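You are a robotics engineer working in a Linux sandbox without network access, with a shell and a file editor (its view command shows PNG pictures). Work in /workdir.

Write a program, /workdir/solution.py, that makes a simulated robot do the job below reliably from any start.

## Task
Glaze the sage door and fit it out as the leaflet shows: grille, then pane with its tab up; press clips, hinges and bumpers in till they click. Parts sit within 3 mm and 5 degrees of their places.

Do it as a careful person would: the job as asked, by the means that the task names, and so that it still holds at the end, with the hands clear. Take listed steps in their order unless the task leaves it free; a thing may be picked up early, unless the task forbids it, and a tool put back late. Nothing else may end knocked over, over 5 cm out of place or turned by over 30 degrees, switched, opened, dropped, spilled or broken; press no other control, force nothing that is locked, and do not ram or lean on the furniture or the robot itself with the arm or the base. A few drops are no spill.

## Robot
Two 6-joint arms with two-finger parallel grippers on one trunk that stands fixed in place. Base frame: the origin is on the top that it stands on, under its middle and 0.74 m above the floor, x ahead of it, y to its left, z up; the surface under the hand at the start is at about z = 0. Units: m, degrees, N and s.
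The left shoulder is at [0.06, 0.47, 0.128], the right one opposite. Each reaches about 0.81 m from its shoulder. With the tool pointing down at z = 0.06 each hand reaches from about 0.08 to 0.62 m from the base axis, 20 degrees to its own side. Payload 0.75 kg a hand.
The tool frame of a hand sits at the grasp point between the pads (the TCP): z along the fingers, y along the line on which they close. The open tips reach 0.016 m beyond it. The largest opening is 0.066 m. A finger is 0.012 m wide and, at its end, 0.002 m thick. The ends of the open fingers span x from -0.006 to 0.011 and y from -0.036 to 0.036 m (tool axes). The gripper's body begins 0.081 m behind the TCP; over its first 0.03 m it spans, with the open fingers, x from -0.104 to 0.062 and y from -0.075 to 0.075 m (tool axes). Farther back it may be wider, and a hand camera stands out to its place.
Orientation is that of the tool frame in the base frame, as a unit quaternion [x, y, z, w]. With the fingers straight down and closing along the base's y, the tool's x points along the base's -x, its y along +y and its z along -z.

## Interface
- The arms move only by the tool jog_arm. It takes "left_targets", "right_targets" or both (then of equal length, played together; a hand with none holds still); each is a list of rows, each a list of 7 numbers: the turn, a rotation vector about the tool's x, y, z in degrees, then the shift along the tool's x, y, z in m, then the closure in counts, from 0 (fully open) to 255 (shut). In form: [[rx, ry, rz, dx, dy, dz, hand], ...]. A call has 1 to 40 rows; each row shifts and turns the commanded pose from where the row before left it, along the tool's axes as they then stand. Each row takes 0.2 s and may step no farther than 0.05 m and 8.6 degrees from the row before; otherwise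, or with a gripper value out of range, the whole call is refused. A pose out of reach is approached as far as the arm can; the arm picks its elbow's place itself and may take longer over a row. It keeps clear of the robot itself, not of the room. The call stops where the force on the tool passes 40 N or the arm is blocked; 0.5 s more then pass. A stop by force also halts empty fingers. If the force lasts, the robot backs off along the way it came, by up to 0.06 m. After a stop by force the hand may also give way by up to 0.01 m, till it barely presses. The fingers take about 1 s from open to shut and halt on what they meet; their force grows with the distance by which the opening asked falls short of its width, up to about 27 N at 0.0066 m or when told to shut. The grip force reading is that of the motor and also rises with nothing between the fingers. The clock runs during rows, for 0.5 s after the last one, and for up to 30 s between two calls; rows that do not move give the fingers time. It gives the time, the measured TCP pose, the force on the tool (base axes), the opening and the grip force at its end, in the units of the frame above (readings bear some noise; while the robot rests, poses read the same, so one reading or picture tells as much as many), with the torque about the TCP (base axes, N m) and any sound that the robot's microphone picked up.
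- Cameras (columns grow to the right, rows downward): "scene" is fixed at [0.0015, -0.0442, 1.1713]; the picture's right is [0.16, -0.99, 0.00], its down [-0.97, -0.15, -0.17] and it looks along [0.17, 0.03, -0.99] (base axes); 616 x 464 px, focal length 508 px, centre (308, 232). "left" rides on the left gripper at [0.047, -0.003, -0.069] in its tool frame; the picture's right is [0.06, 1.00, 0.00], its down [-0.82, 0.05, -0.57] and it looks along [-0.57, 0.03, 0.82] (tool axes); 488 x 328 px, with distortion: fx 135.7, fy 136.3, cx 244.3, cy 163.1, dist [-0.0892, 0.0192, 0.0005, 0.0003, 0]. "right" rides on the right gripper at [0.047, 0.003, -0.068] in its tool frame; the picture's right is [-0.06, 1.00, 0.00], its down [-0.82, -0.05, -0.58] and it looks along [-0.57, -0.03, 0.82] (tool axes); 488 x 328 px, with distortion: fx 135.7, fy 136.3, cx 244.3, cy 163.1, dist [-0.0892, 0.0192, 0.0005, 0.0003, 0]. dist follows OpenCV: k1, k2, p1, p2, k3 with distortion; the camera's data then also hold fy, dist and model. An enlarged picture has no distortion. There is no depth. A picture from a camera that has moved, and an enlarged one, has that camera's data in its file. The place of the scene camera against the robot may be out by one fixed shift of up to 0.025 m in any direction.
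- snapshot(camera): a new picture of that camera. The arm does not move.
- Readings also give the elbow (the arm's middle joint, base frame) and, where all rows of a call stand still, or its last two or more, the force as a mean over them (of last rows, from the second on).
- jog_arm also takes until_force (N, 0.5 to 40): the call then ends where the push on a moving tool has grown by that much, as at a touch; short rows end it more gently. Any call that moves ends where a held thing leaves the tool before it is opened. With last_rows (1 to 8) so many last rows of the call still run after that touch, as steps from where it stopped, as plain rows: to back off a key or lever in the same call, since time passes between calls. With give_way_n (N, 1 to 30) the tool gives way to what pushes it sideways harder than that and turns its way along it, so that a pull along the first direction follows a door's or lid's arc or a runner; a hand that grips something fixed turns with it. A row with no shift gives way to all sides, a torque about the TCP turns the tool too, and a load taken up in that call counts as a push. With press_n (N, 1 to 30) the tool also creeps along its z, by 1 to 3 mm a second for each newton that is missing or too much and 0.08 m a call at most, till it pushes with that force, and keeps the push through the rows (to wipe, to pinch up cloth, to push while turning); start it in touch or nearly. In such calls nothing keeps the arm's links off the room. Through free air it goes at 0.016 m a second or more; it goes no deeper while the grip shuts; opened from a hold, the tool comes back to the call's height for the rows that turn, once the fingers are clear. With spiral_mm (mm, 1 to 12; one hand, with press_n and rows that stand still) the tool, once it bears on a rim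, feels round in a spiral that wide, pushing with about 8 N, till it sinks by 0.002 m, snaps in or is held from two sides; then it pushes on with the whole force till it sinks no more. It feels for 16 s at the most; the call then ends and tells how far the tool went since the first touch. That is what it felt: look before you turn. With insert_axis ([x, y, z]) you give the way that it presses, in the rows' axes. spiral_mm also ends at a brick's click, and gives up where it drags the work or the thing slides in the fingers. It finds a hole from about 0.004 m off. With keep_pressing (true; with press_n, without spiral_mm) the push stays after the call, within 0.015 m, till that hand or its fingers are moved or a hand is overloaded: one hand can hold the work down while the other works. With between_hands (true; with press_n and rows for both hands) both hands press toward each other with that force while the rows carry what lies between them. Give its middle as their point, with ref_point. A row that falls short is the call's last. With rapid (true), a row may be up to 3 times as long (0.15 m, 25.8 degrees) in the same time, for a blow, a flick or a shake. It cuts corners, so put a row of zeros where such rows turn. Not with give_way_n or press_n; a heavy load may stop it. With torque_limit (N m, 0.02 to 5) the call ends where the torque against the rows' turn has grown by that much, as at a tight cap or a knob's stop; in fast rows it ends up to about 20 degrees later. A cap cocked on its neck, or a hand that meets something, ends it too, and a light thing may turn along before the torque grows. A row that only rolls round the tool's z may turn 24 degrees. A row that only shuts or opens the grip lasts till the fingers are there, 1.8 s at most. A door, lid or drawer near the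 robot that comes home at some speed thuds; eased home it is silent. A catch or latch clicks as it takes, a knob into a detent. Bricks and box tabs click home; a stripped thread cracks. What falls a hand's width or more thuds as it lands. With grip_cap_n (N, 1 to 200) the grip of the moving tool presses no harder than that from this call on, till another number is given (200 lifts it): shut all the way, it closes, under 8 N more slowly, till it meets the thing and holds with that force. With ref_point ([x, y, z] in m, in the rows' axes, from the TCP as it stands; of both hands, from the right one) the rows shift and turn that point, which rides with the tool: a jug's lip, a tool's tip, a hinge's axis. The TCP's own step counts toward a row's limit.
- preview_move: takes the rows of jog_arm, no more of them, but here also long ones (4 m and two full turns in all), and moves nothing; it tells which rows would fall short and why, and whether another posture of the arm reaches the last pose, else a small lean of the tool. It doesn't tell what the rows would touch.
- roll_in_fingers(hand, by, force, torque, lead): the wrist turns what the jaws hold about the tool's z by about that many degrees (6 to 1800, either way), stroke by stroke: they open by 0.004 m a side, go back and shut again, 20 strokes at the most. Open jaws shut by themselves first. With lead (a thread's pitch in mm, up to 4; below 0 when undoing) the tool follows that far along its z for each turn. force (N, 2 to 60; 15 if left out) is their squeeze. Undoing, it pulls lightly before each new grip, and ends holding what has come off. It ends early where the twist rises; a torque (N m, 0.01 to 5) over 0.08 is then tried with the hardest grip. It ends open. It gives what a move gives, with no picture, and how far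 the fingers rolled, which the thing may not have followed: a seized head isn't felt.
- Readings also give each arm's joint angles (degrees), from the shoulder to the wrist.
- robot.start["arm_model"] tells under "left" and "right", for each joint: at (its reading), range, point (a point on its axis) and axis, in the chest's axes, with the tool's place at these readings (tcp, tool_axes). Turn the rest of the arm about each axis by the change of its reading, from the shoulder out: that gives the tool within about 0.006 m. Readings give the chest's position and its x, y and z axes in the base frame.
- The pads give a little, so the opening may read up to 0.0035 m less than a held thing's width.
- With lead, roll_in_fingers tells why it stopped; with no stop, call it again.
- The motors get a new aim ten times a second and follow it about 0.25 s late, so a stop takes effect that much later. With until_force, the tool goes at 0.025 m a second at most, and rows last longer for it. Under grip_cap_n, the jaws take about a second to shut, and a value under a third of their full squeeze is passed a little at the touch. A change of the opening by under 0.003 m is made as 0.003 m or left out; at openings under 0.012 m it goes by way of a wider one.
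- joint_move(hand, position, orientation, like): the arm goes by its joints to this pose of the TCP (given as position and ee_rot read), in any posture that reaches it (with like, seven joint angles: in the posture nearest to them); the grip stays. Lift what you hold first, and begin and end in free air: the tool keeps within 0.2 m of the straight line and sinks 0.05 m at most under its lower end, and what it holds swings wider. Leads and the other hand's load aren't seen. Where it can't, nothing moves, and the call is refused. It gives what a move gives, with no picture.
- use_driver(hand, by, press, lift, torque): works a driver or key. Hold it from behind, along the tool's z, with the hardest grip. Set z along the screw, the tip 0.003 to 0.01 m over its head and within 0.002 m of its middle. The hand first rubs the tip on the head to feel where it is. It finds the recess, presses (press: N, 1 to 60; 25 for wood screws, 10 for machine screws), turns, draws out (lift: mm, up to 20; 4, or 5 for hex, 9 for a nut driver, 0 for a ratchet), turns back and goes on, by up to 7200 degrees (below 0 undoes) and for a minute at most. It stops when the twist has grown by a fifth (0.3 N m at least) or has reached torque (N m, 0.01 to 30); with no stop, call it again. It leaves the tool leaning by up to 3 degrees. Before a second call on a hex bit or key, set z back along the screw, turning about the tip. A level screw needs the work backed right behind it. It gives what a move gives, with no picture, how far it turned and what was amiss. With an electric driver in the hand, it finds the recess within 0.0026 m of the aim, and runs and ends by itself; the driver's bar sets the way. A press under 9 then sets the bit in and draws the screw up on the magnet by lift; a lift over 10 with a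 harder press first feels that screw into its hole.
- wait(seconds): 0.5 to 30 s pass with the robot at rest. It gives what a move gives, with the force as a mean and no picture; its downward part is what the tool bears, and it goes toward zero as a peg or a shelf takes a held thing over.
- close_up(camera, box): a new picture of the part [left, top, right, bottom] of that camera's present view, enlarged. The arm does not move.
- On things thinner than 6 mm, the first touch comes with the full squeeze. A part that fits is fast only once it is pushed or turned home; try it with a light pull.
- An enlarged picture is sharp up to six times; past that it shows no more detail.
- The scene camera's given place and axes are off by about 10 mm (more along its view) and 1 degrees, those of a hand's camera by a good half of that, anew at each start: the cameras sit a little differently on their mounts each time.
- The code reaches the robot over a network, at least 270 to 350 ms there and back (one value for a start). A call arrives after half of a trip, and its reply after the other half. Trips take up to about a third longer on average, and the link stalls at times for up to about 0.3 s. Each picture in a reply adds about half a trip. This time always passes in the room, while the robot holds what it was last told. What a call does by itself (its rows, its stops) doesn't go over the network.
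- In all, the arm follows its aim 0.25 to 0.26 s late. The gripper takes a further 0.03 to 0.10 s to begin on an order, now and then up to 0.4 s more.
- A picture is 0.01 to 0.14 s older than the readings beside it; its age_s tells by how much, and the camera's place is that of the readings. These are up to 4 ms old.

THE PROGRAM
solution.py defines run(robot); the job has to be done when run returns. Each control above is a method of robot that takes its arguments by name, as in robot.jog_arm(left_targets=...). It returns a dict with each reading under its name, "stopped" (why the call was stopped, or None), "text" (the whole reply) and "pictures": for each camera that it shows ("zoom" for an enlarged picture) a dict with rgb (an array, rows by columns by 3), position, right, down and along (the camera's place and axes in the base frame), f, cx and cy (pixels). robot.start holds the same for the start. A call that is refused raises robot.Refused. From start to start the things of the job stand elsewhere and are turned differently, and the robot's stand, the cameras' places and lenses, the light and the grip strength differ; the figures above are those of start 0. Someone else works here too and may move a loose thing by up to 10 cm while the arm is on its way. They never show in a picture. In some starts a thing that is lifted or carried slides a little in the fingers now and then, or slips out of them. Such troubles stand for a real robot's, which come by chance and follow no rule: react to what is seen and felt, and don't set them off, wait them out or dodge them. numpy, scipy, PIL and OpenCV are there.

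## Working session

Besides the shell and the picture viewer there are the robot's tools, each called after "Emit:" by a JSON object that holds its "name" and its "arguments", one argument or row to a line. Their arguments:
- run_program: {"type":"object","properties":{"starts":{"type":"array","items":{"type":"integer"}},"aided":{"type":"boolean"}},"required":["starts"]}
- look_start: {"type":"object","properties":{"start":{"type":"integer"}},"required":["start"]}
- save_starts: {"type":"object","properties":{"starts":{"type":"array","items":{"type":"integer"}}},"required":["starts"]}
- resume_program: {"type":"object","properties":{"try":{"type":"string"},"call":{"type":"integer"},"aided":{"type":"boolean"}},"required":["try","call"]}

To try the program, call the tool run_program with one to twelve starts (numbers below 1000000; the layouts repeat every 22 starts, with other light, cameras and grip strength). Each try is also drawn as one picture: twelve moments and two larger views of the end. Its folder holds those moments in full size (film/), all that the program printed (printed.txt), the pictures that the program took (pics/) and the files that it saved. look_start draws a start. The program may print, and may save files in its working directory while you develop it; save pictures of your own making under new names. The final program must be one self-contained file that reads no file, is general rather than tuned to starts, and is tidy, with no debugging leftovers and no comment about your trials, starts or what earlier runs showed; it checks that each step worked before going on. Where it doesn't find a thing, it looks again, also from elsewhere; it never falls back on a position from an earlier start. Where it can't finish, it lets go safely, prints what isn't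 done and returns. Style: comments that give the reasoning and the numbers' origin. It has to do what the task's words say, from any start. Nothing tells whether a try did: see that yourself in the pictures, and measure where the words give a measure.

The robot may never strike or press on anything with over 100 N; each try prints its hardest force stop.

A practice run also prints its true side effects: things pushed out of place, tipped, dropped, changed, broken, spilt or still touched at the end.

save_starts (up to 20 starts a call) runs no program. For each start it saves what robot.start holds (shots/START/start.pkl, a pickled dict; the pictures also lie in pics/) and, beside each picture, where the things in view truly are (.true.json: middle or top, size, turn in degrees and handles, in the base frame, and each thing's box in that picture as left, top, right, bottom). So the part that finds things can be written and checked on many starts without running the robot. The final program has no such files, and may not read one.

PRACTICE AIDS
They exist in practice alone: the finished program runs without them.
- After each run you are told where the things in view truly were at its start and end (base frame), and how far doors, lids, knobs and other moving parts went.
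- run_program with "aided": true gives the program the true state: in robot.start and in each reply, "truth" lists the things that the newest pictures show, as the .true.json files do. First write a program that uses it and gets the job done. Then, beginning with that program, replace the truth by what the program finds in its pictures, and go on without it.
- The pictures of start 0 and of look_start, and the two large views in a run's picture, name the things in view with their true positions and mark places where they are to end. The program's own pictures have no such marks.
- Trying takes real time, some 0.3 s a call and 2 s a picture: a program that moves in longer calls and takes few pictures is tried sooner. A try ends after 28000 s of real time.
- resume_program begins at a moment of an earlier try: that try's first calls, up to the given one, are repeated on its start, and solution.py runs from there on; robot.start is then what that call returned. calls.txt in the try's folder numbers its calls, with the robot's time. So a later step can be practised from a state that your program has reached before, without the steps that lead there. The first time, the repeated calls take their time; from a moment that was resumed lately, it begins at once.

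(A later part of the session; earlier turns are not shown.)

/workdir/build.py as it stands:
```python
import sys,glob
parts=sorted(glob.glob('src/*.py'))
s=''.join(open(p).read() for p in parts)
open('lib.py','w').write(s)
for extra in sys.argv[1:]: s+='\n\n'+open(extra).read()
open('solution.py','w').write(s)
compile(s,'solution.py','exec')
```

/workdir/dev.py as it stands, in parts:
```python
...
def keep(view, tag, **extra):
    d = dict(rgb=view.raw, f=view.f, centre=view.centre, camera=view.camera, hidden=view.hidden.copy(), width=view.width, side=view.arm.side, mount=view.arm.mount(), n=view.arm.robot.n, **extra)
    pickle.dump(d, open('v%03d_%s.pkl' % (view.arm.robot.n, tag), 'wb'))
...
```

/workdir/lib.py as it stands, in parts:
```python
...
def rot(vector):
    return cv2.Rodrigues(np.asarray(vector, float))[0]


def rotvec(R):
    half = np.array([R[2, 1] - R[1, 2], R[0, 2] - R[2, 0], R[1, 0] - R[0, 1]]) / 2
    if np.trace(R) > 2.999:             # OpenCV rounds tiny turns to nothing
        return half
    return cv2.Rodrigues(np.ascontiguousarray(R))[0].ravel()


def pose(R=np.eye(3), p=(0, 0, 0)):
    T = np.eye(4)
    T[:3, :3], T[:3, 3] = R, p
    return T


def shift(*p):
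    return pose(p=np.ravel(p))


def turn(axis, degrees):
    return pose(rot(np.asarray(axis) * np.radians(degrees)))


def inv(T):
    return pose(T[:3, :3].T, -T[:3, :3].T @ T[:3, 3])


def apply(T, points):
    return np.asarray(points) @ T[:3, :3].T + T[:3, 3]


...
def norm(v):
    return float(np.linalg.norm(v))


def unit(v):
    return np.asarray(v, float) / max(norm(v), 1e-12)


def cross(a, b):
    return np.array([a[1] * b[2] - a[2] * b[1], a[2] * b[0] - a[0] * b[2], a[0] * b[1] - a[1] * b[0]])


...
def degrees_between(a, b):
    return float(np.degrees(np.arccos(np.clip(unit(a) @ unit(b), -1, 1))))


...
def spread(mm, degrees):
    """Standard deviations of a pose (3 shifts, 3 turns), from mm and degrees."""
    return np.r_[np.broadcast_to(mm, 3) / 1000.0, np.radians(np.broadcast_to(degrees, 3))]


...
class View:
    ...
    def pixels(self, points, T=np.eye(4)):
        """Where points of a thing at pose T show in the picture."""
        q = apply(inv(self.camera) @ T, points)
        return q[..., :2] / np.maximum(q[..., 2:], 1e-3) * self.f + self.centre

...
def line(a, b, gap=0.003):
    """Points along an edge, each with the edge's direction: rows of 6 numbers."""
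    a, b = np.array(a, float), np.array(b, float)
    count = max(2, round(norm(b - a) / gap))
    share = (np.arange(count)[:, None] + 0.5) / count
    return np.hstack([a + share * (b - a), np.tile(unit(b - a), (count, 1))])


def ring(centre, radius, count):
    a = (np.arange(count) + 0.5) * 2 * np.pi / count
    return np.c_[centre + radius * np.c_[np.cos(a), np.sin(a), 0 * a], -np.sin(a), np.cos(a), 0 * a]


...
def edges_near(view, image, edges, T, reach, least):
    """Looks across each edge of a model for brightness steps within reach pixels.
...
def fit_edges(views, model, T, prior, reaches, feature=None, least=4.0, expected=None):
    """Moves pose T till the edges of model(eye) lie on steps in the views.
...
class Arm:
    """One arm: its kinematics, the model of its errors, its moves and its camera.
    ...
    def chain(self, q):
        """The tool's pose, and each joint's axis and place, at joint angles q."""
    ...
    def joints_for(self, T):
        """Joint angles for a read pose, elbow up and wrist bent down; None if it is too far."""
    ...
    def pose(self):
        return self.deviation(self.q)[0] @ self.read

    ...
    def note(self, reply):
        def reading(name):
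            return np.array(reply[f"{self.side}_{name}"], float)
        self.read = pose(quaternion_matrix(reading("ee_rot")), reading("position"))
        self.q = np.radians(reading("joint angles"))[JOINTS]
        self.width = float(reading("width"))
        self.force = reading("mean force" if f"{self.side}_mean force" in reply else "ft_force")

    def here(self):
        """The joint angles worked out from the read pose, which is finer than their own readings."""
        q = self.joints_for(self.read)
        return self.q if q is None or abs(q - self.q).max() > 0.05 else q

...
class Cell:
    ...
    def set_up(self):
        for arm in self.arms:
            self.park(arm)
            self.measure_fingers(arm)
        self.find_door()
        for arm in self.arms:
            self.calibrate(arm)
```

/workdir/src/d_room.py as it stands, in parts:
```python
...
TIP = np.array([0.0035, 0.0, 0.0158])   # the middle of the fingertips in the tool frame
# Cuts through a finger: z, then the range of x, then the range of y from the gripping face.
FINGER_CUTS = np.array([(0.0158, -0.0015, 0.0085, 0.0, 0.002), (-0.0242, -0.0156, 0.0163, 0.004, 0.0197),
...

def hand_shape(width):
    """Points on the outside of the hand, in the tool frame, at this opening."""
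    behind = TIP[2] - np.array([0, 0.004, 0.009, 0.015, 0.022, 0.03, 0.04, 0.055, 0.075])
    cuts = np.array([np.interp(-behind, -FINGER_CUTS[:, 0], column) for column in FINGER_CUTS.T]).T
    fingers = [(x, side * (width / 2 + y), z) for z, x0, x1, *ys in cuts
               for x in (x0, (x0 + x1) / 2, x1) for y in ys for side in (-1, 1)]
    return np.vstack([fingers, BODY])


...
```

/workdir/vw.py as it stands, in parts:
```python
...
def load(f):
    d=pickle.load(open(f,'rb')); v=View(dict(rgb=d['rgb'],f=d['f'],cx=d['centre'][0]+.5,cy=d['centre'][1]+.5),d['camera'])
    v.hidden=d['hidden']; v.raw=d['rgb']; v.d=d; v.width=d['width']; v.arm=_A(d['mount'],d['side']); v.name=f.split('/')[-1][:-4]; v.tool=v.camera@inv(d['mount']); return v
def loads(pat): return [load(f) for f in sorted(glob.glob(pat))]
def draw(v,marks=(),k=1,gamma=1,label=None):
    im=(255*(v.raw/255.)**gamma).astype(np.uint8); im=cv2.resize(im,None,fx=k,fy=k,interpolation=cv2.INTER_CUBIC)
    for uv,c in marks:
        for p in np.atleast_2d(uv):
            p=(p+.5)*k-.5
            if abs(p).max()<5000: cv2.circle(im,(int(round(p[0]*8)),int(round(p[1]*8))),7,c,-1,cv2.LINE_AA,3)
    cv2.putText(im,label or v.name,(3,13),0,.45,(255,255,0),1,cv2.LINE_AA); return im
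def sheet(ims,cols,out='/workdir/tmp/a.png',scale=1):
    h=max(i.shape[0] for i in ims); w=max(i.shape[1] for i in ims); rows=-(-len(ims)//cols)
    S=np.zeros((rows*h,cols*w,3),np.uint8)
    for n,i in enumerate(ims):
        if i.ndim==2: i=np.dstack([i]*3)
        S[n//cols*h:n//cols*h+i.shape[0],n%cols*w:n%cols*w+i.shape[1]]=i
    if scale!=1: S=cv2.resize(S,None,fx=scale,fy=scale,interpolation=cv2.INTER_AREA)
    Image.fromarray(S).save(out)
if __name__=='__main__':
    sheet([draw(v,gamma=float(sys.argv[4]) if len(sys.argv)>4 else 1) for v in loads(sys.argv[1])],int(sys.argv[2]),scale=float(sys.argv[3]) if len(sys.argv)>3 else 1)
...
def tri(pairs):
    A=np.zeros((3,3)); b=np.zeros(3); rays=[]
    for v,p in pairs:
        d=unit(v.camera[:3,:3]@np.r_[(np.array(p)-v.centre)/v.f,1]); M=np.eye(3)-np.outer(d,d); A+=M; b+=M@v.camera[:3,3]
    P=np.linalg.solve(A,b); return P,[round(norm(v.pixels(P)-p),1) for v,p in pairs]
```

View /workdir/tmp/a.png

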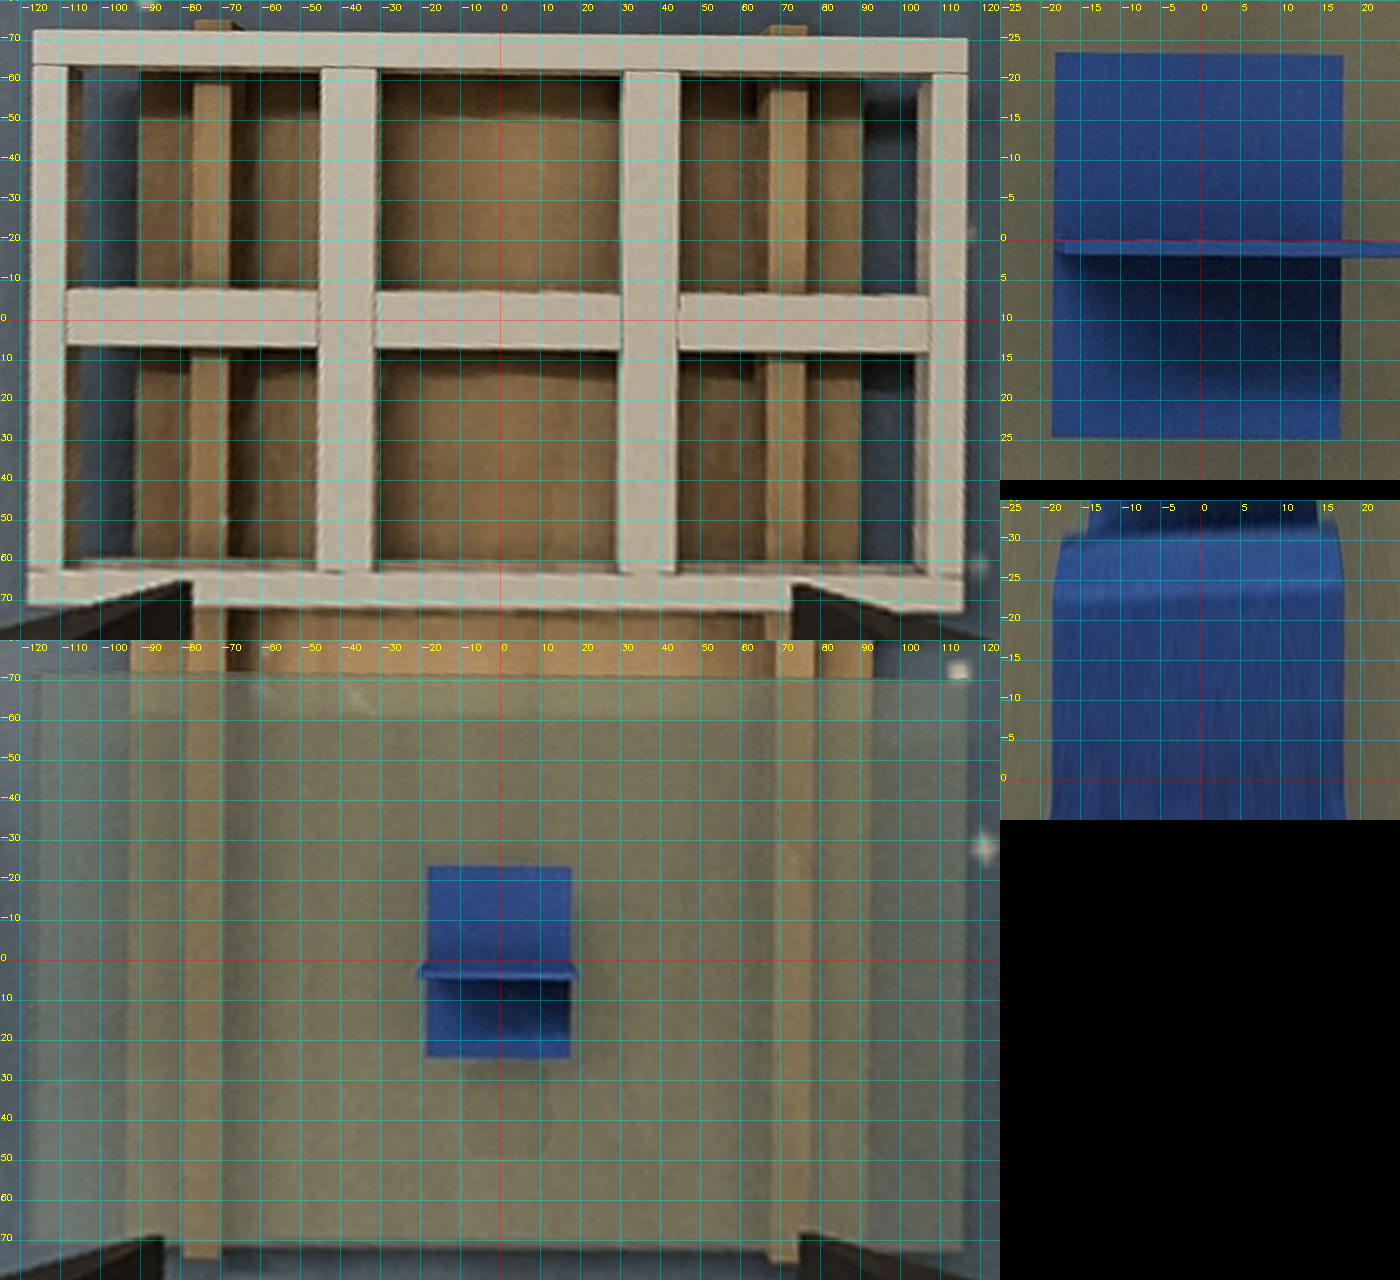

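```bash
cd /workdir && python3 - <<'E'
p='/workdir/src/d_room.py'; s=open(p).read()
a=s.index('# Cuts through'); b=s.index('def hand_shape')
s=s[:a]+'''# The hand's shape, measured in pictures of one hand by the other's camera.
# Cuts through a finger: z, then the range of x, then the range of y from the gripping face.
FINGER_CUTS = np.array([(0.0158, -0.0015, 0.0085, 0.0, 0.002), (-0.0242, -0.0156, 0.0163, 0.004, 0.020),
                        (-0.0550, -0.0270, 0.0300, 0.006, 0.029), (-0.0810, -0.0200, 0.0220, 0.008, 0.030)])
# Lines across the body: x, z and half their length along y. Rail, camera, and the block opposite.
BODY = np.array([(x, y, z) for x, z, half in
                 ((-36, -81, 75), (30, -81, 75), (-36, -105, 75), (30, -105, 75), (54, -72, 8), (62, -86, 8),
                  (-60, -100, 23), (-90, -87, 23), (-103, -93, 23), (-111, -118, 23), (-72, -138, 23))
                 for y in np.linspace(-half, half, 2 + half // 12)]) / 1000


'''+s[b:]
open(p,'w').write(s)
E
cat > src/ca_shapes.py <<'E'


# ---------------------------------------------------------------- the parts' shapes

def box(x, y, z, rounding=0.0):
    """A box from its ranges in mm: centre, half sizes, False, and its edges.

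    An edge point has 10 numbers: its place on the core inside the rounding, its direction,
    the way out of the solid, and the rounding."""
    ranges = np.array([x, y, z]) / 1000
    centre, half, r = ranges.mean(1), np.ptp(ranges, axis=1) / 2, rounding / 1000
    edges = []
    for along, a, b in ((X, Y, Z), (Y, Z, X), (Z, X, Y)):
        for out in (a + b, a - b, b - a, -a - b):
            ends = [centre + (out + way * along) * (half - r) for way in (-1, 1)]
            if norm(ends[0] - ends[1]) > 0.003:
                points = line(*ends, max(0.002, half.max() / 30))
                edges.append(np.c_[points, np.tile([*unit(out), r], (len(points), 1))])
    return centre, half, False, np.vstack(edges)


def rod(radius, z, rounding=(0.0, 0.0), at=(0, 0)):
    """An upright cylinder, likewise, with the rounding of its lower and upper rim."""
    centre, half = np.r_[at, np.mean(z)] / 1000, np.array([radius, radius, np.ptp(z) / 2]) / 1000
    edges = []
    for way, r in zip((-1, 1), np.array(rounding) / 1000):
        points = ring(centre + way * (half[2] - r) * Z, half[0] - r, int(12 + 2.5 * radius))
        edges.append(np.c_[points, (np.cross(points[:, 3:], Z) + way * Z) / np.sqrt(2), np.full(len(points), r)])
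    return centre, half, True, np.vstack(edges)


class Shape:
    """A part made of boxes and rods, with marks (edge points) on its faces."""

    def __init__(self, *solids, marks=np.zeros((0, 6))):
        self.solids, self.marks = solids, marks
        self.points = np.vstack([e[:, :3] + e[:, 6:9] * e[:, 9:] for *_, e in solids])

    def edges(self, eye):
        """The edges and outlines that show from eye, a point in the part's frame."""
        found, owners = [self.marks], [np.full(len(self.marks), -1)]
        for k, (centre, half, is_rod, e) in enumerate(self.solids):
            # A rounded edge shows where the line of sight grazes it.
            graze = np.cross(e[:, 3:6], eye - e[:, :3])
            graze /= np.linalg.norm(graze, axis=1, keepdims=True) + 1e-12
            lean = (graze * e[:, 6:9]).sum(1, keepdims=True)
            own = [np.c_[e[:, :3] + e[:, 9:] * np.where(abs(lean) > 0.707, graze * np.sign(lean), e[:, 6:9]), e[:, 3:6]]]
            if is_rod and half[2] > 0.002 and degrees_between(eye - centre, Z) % 170 > 12:
                across = unit(cross(Z, eye - centre)) * half[0]
                own += [line(p - 0.8 * half[2] * Z, p + 0.8 * half[2] * Z, 0.001) for p in (centre - across, centre + across)]
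            found.append(np.vstack(own))
            owners.append(np.full(len(found[-1]), k))
        found, owners = np.vstack(found), np.concatenate(owners)
        ray = eye - found[:, :3] + 1e-9
        hidden = np.zeros(len(found), bool)
        for k, (centre, half, is_rod, e) in enumerate(self.solids):
            own = ((owners == k) | (owners < 0))[:, None]
            p, h = found[:, :3] - centre, np.maximum(half + np.where(own, -0.45 * e[:, 9].max() - 5e-5, 5e-5), 0)
            ends = np.array([-h - p, h - p]) / ray
            near, far = ends.min(0).max(1), ends.max(0).min(1)
            if is_rod:
                a, b = (ray[:, :2] ** 2).sum(1), (p[:, :2] * ray[:, :2]).sum(1)
                root = np.sqrt(np.maximum(b * b - a * ((p[:, :2] ** 2).sum(1) - h[:, 0] ** 2), 0))
                near, far = np.maximum(near, (-b - root) / a), np.minimum(far, (root - b) / a)
            hidden |= far > np.maximum(near, 0)
        return found[~hidden]
E
cat > tmp/dims.py <<'E'
import sys; sys.path[:0]=['/workdir']
from vw import *
from scipy.optimize import minimize
def cost(V,sh,T):
    c=[]
    for v in V:
        f=edges_near(v,v.rgb,sh.edges(apply(inv(T),v.camera[:3,3])),T,3,4)
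        if f is None: continue
        _,_,_,where,st=f
        c.append((np.minimum(st,25)/25*np.exp(-.5*(where/1.0)**2)).max(1))
    return -np.concatenate(c).mean()
def clip(p): return Shape(rod(p[0],(0,p[1]),(0,p[2])),rod(p[3],(-p[4],0),(p[5],0)))
def go(V,make,p,T,prior,rounds=3,step=.3):
    p=np.array(p,float)
    T=fit_edges(V,make(p).edges,T,prior,(14,10,6,4,3,2)).T
    for r in range(rounds):
        for k in range(len(p)):
            best=None
            for d in np.array([-2,-1,0,1,2])*step/(1+r):
                q=p.copy(); q[k]=max(0,q[k]+d); sh=make(q); Tq=fit_edges(V,sh.edges,T,prior,(2,1.5)).T; c=cost(V,sh,Tq)
                if best is None or c<best[0]: best=(c,q,Tq)
            c,p,T=best
        print(p,c)
    f=fit_edges(V,make(p).edges,T,prior,(2,1.5)); print(f.T[:3,3]*1e3,f.T[:3,2],f.share)
    return [draw(v,[(v.pixels(make(p).edges(apply(inv(f.T),v.camera[:3,3]))[:,:3],f.T),(255,0,0))]) for v in V]
if __name__=='__main__':
    R='runs/012_start16/'; ims=[]
    ims+=go(loads(R+'v*_clip.pkl'),clip,[12,9,1,2.6,9,.7],shift(.138,.009,.009),spread(3,5))
    ims+=go(loads(R+'v*_clipup.pkl'),clip,[12,9,1,2.6,9,.7],shift(.439,-.123,.009)@turn(X,180),spread(3,5))
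    B=loads(R+'v*_bumper.pkl')
    a,e=tri([(B[0],(261,117)),(B[1],(294,190)),(B[2],(226,224))]); b,e2=tri([(B[0],(252,215)),(B[1],(202,180)),(B[2],(233,125))]); print(a,b,e,e2)
    z=unit(b-a); T=pose(np.c_[Z,cross(z,Z),z],(a+b)/2); T[:3,:3]=rot(rotvec(T[:3,:3]))
    ims+=go(B,clip,[6.5,9,1,2.2,7,.7],T,spread(3,10))
    sheet(ims,4,scale=.75)
E
python3 build.py dev.py; time python3 tmp/dims.py
```

```text
[12.   8.4  0.4  2.9  8.4  0.1] -0.8356173860695377
[12.    8.4   0.25  2.6   8.1   0.25] -0.8351111984913094
[12.    8.3   0.35  2.7   8.    0.35] -0.8370930509738573
[138.73   8.91   7.81] [-0.   -0.01  1.  ] 0.8925619834710744
[12.   8.7  1.3  2.6  8.4  0.1] -0.6955302600759193
[12.15  8.4   1.3   2.6   8.25  0.1 ] -0.722716438479772
[12.05  8.6   1.1   2.7   8.05  0.1 ] -0.7481558403034924
[ 440.96 -122.05    8.85] [ 0.01 -0.01 -1.  ] 0.7373737373737373
[ 0.42 -0.34  0.02] [ 0.43 -0.36  0.02] [1.0, 0.3, 1.1] [0.4, 1.9, 1.8]
[6.5 9.  0.4 2.2 7.  0.7] -0.5633484915092467
[6.5  9.   0.4  2.2  7.   0.85] -0.5615853833238068
[6.5  9.   0.2  2.2  7.   0.85] -0.5619492567816853
[ 424.82 -346.59   14.8 ] [ 0.2  -0.98 -0.03] 0.6272040302267002
real	0m3.314s
user	0m3.329s
sys	0m0.100s
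```

View /workdir/tmp/a.png

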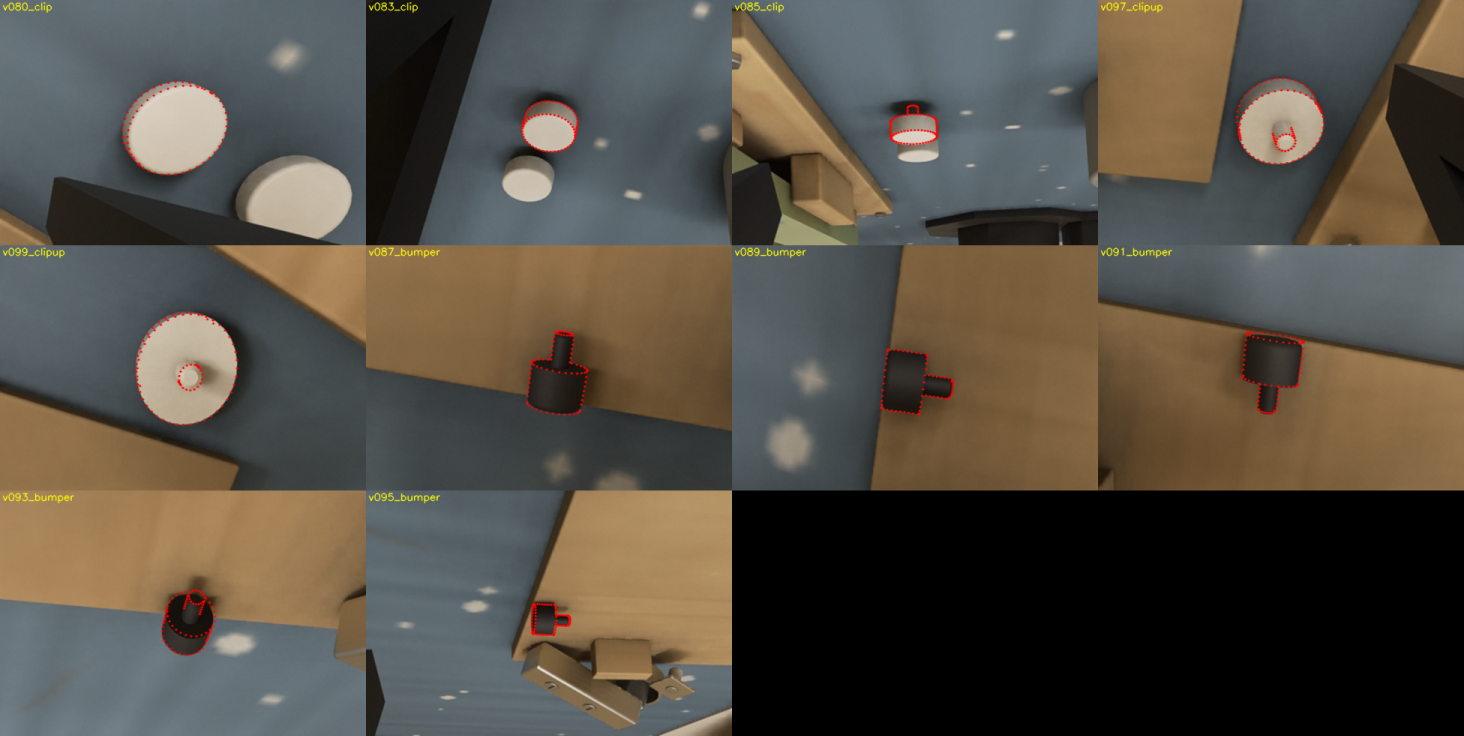

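```bash
cd /workdir && cat > tmp/dims2.py <<'E'
import sys; sys.path[:0]=['/workdir','/workdir/tmp']
from dims import *
def hinge(p):
    x0,x1,hw,z0,z1,r,cupz,wt,l0,lz,sz,deep,dl,dr=p
    marks=np.vstack([ring((x/1e3,0,(z1+sz)/1e3),.0039,14) for x in(24,50)]+[ring((-.0095,y,(wt+.6)/1e3),.0036,12) for y in(-.024,.024)]+[ring((0,0,(cupz-1)/1e3),.0157,40)])
    return Shape(box((-x0,x1),(-hw,hw),(z0,z1),r),rod(17.5,(-deep,cupz-1)),box((-l0,6),(-6,6),(-5,lz),1.2),
       *[box((-18.5,-.5),(y-9,y+9),(0,wt),.3) for y in(-24,24)],*[rod(dr,(-dl,0),(1,0),(-9.5,y)) for y in(-24,24)],marks=marks)
T=np.load('tmp/hingeA.npy')@shift(0,0,-.0018)
V=loads('runs/012_start16/v*hingeA.pkl')
# per-view camera corrections so that the dimensions are not blurred by calibration error
p=[4,64,8.5,8.3,23.5,1.2,1,1.2,7,12.5,.7,11.3,10,3.9]
for v in V:
    f=fit_edges([v],hinge(p).edges,T,spread(.5,.2),(5,3,2)); v.camera=T@inv(f.T)@v.camera
ims=go(V,hinge,p,T,spread(3,5))
sheet(ims,3)
E
time python3 tmp/dims2.py
```

```text
[ 4.3 64.6  7.9  7.7 22.9  1.5  0.7  0.6  6.4 12.2  0.4 11.  10.6  3.9] -0.6966558072076999
[ 4.3  64.6   7.75  7.4  22.9   1.35  0.85  0.45  6.4  12.05  0.4  11.   10.75  3.9 ] -0.7109903107769611
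[ 4.3  64.6   7.75  7.4  22.9   1.35  0.85  0.45  6.4  12.15  0.5  11.1  10.85  3.9 ] -0.710409612273771
[ 213.61 -251.52   18.49] [-0.4  -0.07  0.91] 0.7101851851851851
real	0m14.758s
user	0m14.871s
sys	0m0.072s
```

View /workdir/tmp/a.png

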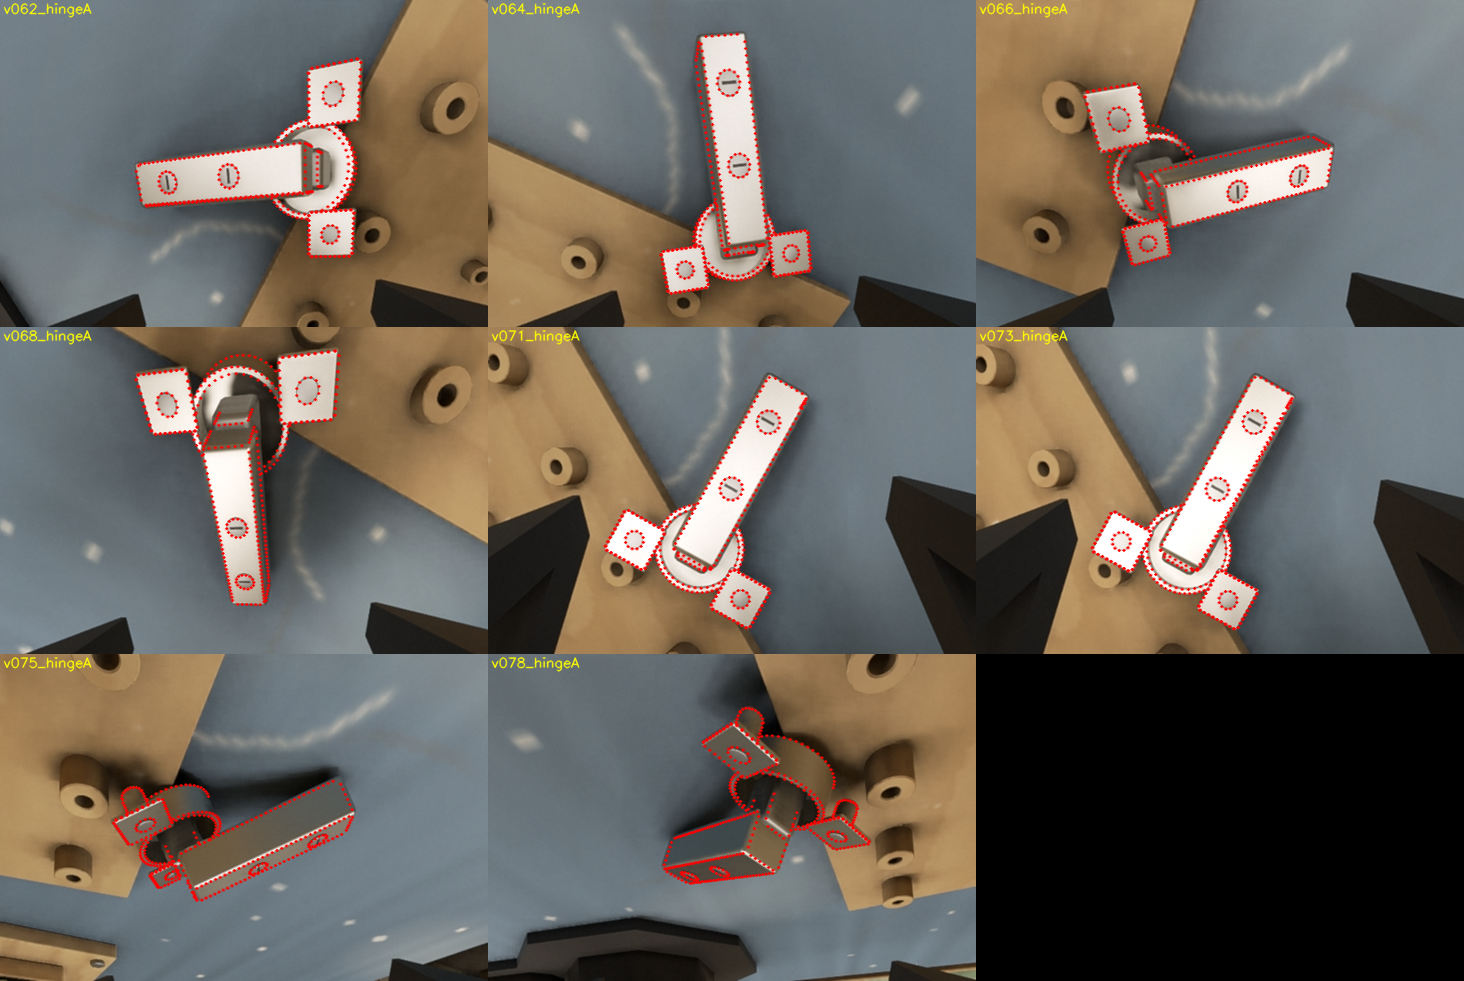

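```bash
cd /workdir
python3 - <<'E'
import pickle
from lib import *
np.set_printoptions(precision=2,suppress=True,linewidth=200)
class Fake: pass
for run in ('007_start9','007_start12','007_start14'):
    D=pickle.load(open(f'runs/{run}/log.pkl','rb')); rb=Fake(); rb.start=pickle.load(open(f'shots/{run.split("start")[1]}/start.pkl','rb'))
    for h in('left','right'):
        a=Arm(rb,h,None); LA=[];TA=[]
        for l in D['log']:
            if l['side']!=h or l['tag']=='finger': continue
            a.note(l['r']); q=a.here(); qc=a.joints_for(pose(l['cmd'][1],l['cmd'][0]))
            if qc is None: continue
            T,ax,pt=a.chain(q); J=np.c_[np.cross(ax,T[:3,3]-pt),ax]
            LA.append(qc-q); TA.append(-J@np.r_[a.force,l['r'][h+'_moment']])
        LA=np.array(LA);TA=np.array(TA); dL=np.diff(LA,axis=0); dT=np.diff(TA,axis=0)
        kp=(dL*dT).sum(0)/(dL*dL).sum(0)
        print(run,h,'kp',kp,'corr',np.array([np.corrcoef(dL[:,k],dT[:,k])[0,1] for k in range(6)]),'|tau|',np.median(abs(TA),0),'mean',TA.mean(0))
        res=LA-TA/np.array([150,265,227,30,37,30]); print('    resid deg first/last',np.degrees(res[:8].mean(0)),np.degrees(res[-8:].mean(0)),'sd',np.degrees(res.std(0)),'sd diff',np.degrees(np.diff(res,axis=0).std(0)))
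E
```

```text
007_start9 left kp [ 16.14 -15.57 127.42   6.15 -73.95  -0.26] corr [ 0.19 -0.47  0.86  0.21 -0.42 -0.06] |tau| [0.09 0.32 1.38 0.05 0.85 0.02] mean [ 0.02 -0.12 -0.01  0.    0.02  0.  ]
    resid deg first/last [ 0.03 -0.51 -0.07  0.12 -0.95  0.18] [-0.02 -0.52 -0.16  0.26 -0.99 -0.02] sd [0.19 0.69 0.36 0.27 1.51 0.28] sd diff [0.26 1.02 0.46 0.31 2.36 0.41]
007_start9 right kp [ 19.23 -15.23 127.85  11.7  -77.72   0.59] corr [ 0.31 -0.53  0.75  0.49 -0.35  0.16] |tau| [0.1  0.26 1.28 0.05 0.89 0.02] mean [-0.   -0.15 -0.13 -0.   -0.08  0.01]
    resid deg first/last [ 0.03 -0.33 -0.04 -0.1  -0.47  0.3 ] [-0.15 -0.66  0.06 -0.15 -0.22  0.34] sd [0.18 0.73 0.37 0.19 1.52 0.33] sd diff [0.27 1.17 0.46 0.27 2.5  0.49]
007_start12 left kp [ 12.02 -14.73 124.78  -1.53 -66.36   1.37] corr [ 0.1  -0.42  0.84 -0.06 -0.36  0.31] |tau| [0.22 0.31 1.33 0.08 0.93 0.01] mean [-0.01 -0.14  0.06 -0.    0.1   0.  ]
    resid deg first/last [-0.03 -0.32 -0.34  0.21 -0.23  0.11] [ 0.01 -0.58 -0.48  0.42 -0.72  0.01] sd [0.18 0.71 0.5  0.3  1.46 0.26] sd diff [0.26 0.94 0.43 0.4  2.21 0.37]
007_start12 right kp [  19.75  -18.22  137.84   -2.21 -102.9     0.13] corr [ 0.3  -0.56  0.85 -0.12 -0.44  0.03] |tau| [0.08 0.27 1.28 0.04 0.83 0.02] mean [-0.02 -0.13 -0.    0.01  0.01  0.  ]
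    resid deg first/last [ 0.01 -0.53  0.28  0.05 -0.05  0.02] [-0.03 -0.82 -0.04  0.06 -0.92  0.2 ] sd [0.19 0.64 0.32 0.24 1.42 0.34] sd diff [0.26 1.01 0.39 0.33 2.33 0.42]
007_start14 left kp [  -1.96   -9.32  136.09    4.   -128.71    0.63] corr [-0.02 -0.34  0.82  0.17 -0.58  0.17] |tau| [0.08 0.21 1.15 0.04 0.74 0.01] mean [-0.   -0.1   0.05  0.    0.07  0.  ]
    resid deg first/last [ 0.23 -0.29  0.56 -0.16 -1.54  0.42] [ 0.14 -0.31  0.49  0.05 -1.63  0.25] sd [0.16 0.7  0.37 0.26 1.36 0.28] sd diff [0.22 0.99 0.37 0.37 2.1  0.38]
007_start14 right kp [ 30.09 -13.25 126.44   6.98 -81.04   0.  ] corr [ 0.35 -0.54  0.81  0.35 -0.42  0.  ] |tau| [0.08 0.3  1.16 0.03 0.85 0.02] mean [ 0.02 -0.13 -0.15 -0.01 -0.11 -0.  ]
    resid deg first/last [-0.08 -0.47  0.07  0.12 -0.58  0.13] [-0.14 -0.82  0.25 -0.22 -0.15  0.34] sd [0.14 0.69 0.31 0.22 1.46 0.32] sd diff [0.19 1.14 0.43 0.29 2.42 0.44]
```

```bash
cd /workdir && cat runs/009_start9/solution.py | tail -32; cut -c1-220 runs/009_start9/printed.txt | head -70
```

```text
    for P,yaw,tilt in (([.33,.42,.13],0,0),([.36,.16,.11],-60,0),([.26,.15,.14],10,35)):
        T={'left':(np.array(P),ori(yaw,tilt)),'right':(np.array(P)*[1,-1,1],ori(-yaw,tilt))}
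        r=send({h:path(h,*T[h],14) for h in H},'big')
        J={h:jac(robot.start['arm_model'][h],r[h+'_joint angles']) for h in H}
        def at(h,dq):
            d=J[h]@np.radians(dq); return T[h][0]+d[:3],Ro.from_rotvec(d[3:]).as_matrix()@T[h][1]
        for k in range(2): send({h:[T[h]]*2 for h in H},'rest')
        for a in (.15,.3,.5,.75,1,1.3,1,.75,.5,.25,0,-.25,-.5,-.75,-1,-1.3,-1,-.5,0):
            send({h:[at(h,a*np.ones(6))]*2 for h in H},'ramp %.2f'%a)
        for trial in range(4):
            d=rng.uniform(-1,1,size=6)*1.5
            send({h:[at(h,d)]*2 for h in H},'off')
            A=np.array([.4,1.,.8,.5,.5,.5]); rep=1+trial%2
            send({h:[at(h,A*a) for a in (1,-.85,.7,-.55,.4,-.25,.1,0) for _ in range(rep)] for h in H},'dither%d'%rep)
    pickle.dump(dict(log=log,model=robot.start['arm_model']),open('log.pkl','wb'))

    f=open('contact.txt','w')
    def jog(rows,tag,**k):
        r=robot.jog_arm(right_targets=rows,**k); print(tag,r['time'],r['right_position'],r['right_ee_rot'],r['right_ft_force'],r.get('right_mean force'),r['stopped'],[ (a,b) for a,b in r.items() if not a.startswith(('left_','right_','chest','text','time','stopped','pictures','right joints'))],file=f,flush=True); return r
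    send({'left':path('left',np.array([.3,.45,.2]),ori(0),14),'right':path('right',np.array([.335,-.10,.10]),ori(0),14)},'x')
    jog([[0]*6+[255]]*6,'shut')
    for u in (3,6,10):
        jog([[0,0,0,0,0,.002,255]]*25,'touch %d'%u,until_force=u)
        jog([[0]*6+[255]]*3,'rest'); jog([[0]*6+[255]]*3,'rest')
        jog([[0,0,0,0,0,-.01,255]]*2+[[0]*6+[255]]*2,'up .02')
    jog([[0,0,0,0,0,.002,255]]*25,'touch',until_force=6)
    jog([[0]*6+[255]]*10,'press10',press_n=10); jog([[0]*6+[255]]*3,'rest')
    jog([[0]*6+[255]]*15,'press25',press_n=25); jog([[0]*6+[255]]*3,'rest')
    jog([[0,0,0,0,0,-.01,255]]*3+[[0]*6+[255]]*2,'up .03')
    jog([[0,0,0,0,0,.002,255]]*25,'touch',until_force=6)
    for k in range(8): jog([[0,0,0,0,0,.002,255]]*1+[[0]*6+[255]]*2,'push 2mm')
    jog([[0,0,0,0,0,-.01,255]]*4+[[0]*6+[255]]*2,'up .04')
```

```bash
cd /workdir && cut -c1-200 runs/009_start9/contact.txt
```

```text
shut 153.0 [0.3349, -0.1003, 0.1011] [0.002, 1.0, -0.003, 0.0] [-1.8, -2.1, -0.3] [-2.22, -2.81, -0.32] None []
touch 3 158.3 [0.3374, -0.0991, 0.0656] [0.001, 1.0, 0.002, 0.002] [-0.2, 1.9, 1.0] None stopped in row 22 (right hand): the force on the tool changed by as much as was asked; the commanded pose now l
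rest 159.8 [0.3358, -0.101, 0.0655] [0.001, 1.0, -0.003, -0.001] [0.2, -0.7, -0.1] [-0.5, -0.46, 0.06] None []
rest 161.2 [0.3358, -0.101, 0.0656] [0.001, 1.0, -0.003, -0.001] [-0.9, -0.9, -0.6] [-0.77, -0.67, -0.64] None []
up .02 162.9 [0.3345, -0.1032, 0.0748] [0.001, 1.0, -0.013, -0.008] [0.7, 0.1, -1.6] [0.44, 0.44, -2.37] None []
touch 6 166.9 [0.3373, -0.0995, 0.0657] [0.001, 1.0, 0.001, 0.003] [-0.2, 1.1, 0.2] None stopped in row 15 (right hand): the force on the tool changed by as much as was asked; the commanded pose now l
rest 168.3 [0.3353, -0.1011, 0.0657] [0.001, 1.0, -0.004, -0.002] [-1.2, -1.4, 0.0] [-1.45, -1.62, -0.53] None []
rest 169.8 [0.3354, -0.1011, 0.0657] [0.001, 1.0, -0.004, -0.002] [0.0, 0.0, -0.2] [-0.42, -0.43, 0.06] None []
up .02 171.5 [0.3351, -0.1016, 0.0754] [0.001, 1.0, -0.012, -0.009] [0.4, -0.2, -2.2] [0.23, 0.37, -2.03] None []
touch 10 175.6 [0.3378, -0.0986, 0.0656] [0.001, 1.0, 0.002, 0.003] [0.8, 0.8, 1.2] None stopped in row 16 (right hand): the force on the tool changed by as much as was asked; the commanded pose now l
rest 177.1 [0.3365, -0.1005, 0.0656] [0.0, 1.0, -0.003, 0.0] [-0.8, -0.8, 0.0] [-0.34, -0.75, -0.04] None []
rest 178.6 [0.3365, -0.1006, 0.0656] [0.0, 1.0, -0.003, 0.0] [-0.4, -0.4, -0.5] [-0.27, -0.64, -0.26] None []
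up .02 180.2 [0.3352, -0.1026, 0.0751] [0.0, 1.0, -0.014, -0.008] [-0.2, 0.8, -3.5] [0.07, 0.42, -2.38] None []
touch 184.1 [0.3373, -0.0999, 0.0655] [0.0, 1.0, 0.0, 0.004] [1.1, 0.8, 1.8] None stopped in row 15 (right hand): the force on the tool changed by as much as was asked; the commanded pose now lies on 
press10 187.1 [0.3375, -0.0986, 0.0656] [-0.001, 1.0, 0.004, 0.004] [-1.4, -2.2, 10.6] [-1.47, -1.78, 9.94] None []
rest 188.5 [0.3375, -0.0986, 0.0656] [-0.001, 1.0, 0.004, 0.004] [-2.1, -1.7, 9.4] [-1.6, -1.91, 10.26] None []
press25 192.4 [0.3386, -0.0969, 0.0655] [-0.002, 1.0, 0.012, 0.009] [-3.6, -5.5, 25.1] [-4.06, -5.35, 24.78] None []
rest 193.9 [0.3387, -0.0969, 0.0655] [-0.002, 1.0, 0.012, 0.009] [-2.9, -5.0, 24.7] [-3.72, -4.75, 25.0] None []
up .03 195.8 [0.3354, -0.1018, 0.0709] [0.0, 1.0, -0.004, -0.004] [-1.8, -2.3, -0.2] [-2.01, -1.83, -0.93] None []
touch 198.6 [0.3377, -0.0992, 0.0655] [0.0, 1.0, 0.002, 0.001] [0.8, 0.0, -0.5] None stopped in row 9 (right hand): the force on the tool changed by as much as was asked; the commanded pose now lies o
push 2mm 200.0 [0.3369, -0.1007, 0.0653] [0.0, 1.0, -0.001, 0.0] [-0.4, -1.2, 1.4] [-0.21, -0.22, 0.59] None []
push 2mm 201.5 [0.3369, -0.1007, 0.0652] [0.0, 1.0, -0.001, 0.0] [-0.4, 0.6, 4.5] [0.2, 0.42, 3.33] None []
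push 2mm 203.0 [0.3369, -0.1007, 0.0652] [0.0, 1.0, -0.001, 0.0] [-1.5, -2.4, 5.3] [-1.35, -1.71, 5.63] None []
push 2mm 204.5 [0.3374, -0.1, 0.0655] [0.0, 1.0, 0.0, 0.001] [-1.4, -2.6, 8.8] [-1.43, -2.26, 9.02] None []
push 2mm 205.9 [0.3378, -0.0995, 0.0655] [0.0, 1.0, 0.002, 0.002] [-1.7, -2.7, 12.3] [-1.67, -2.63, 12.72] None []
push 2mm 207.4 [0.3379, -0.0991, 0.0654] [0.0, 1.0, 0.004, 0.003] [-1.8, -2.1, 15.2] [-1.89, -2.6, 15.43] None []
push 2mm 208.9 [0.3378, -0.0991, 0.0654] [0.0, 1.0, 0.004, 0.004] [-0.8, -2.9, 17.5] [-2.07, -2.98, 17.21] None []
push 2mm 210.3 [0.3379, -0.099, 0.0654] [0.0, 1.0, 0.006, 0.005] [-3.0, -3.7, 19.3] [-2.71, -3.88, 18.97] None []
up .04 212.5 [0.3352, -0.1025, 0.079] [0.0, 1.0, -0.013, -0.009] [0.4, -0.2, -2.8] [0.16, 0.59, -2.31] None []
```

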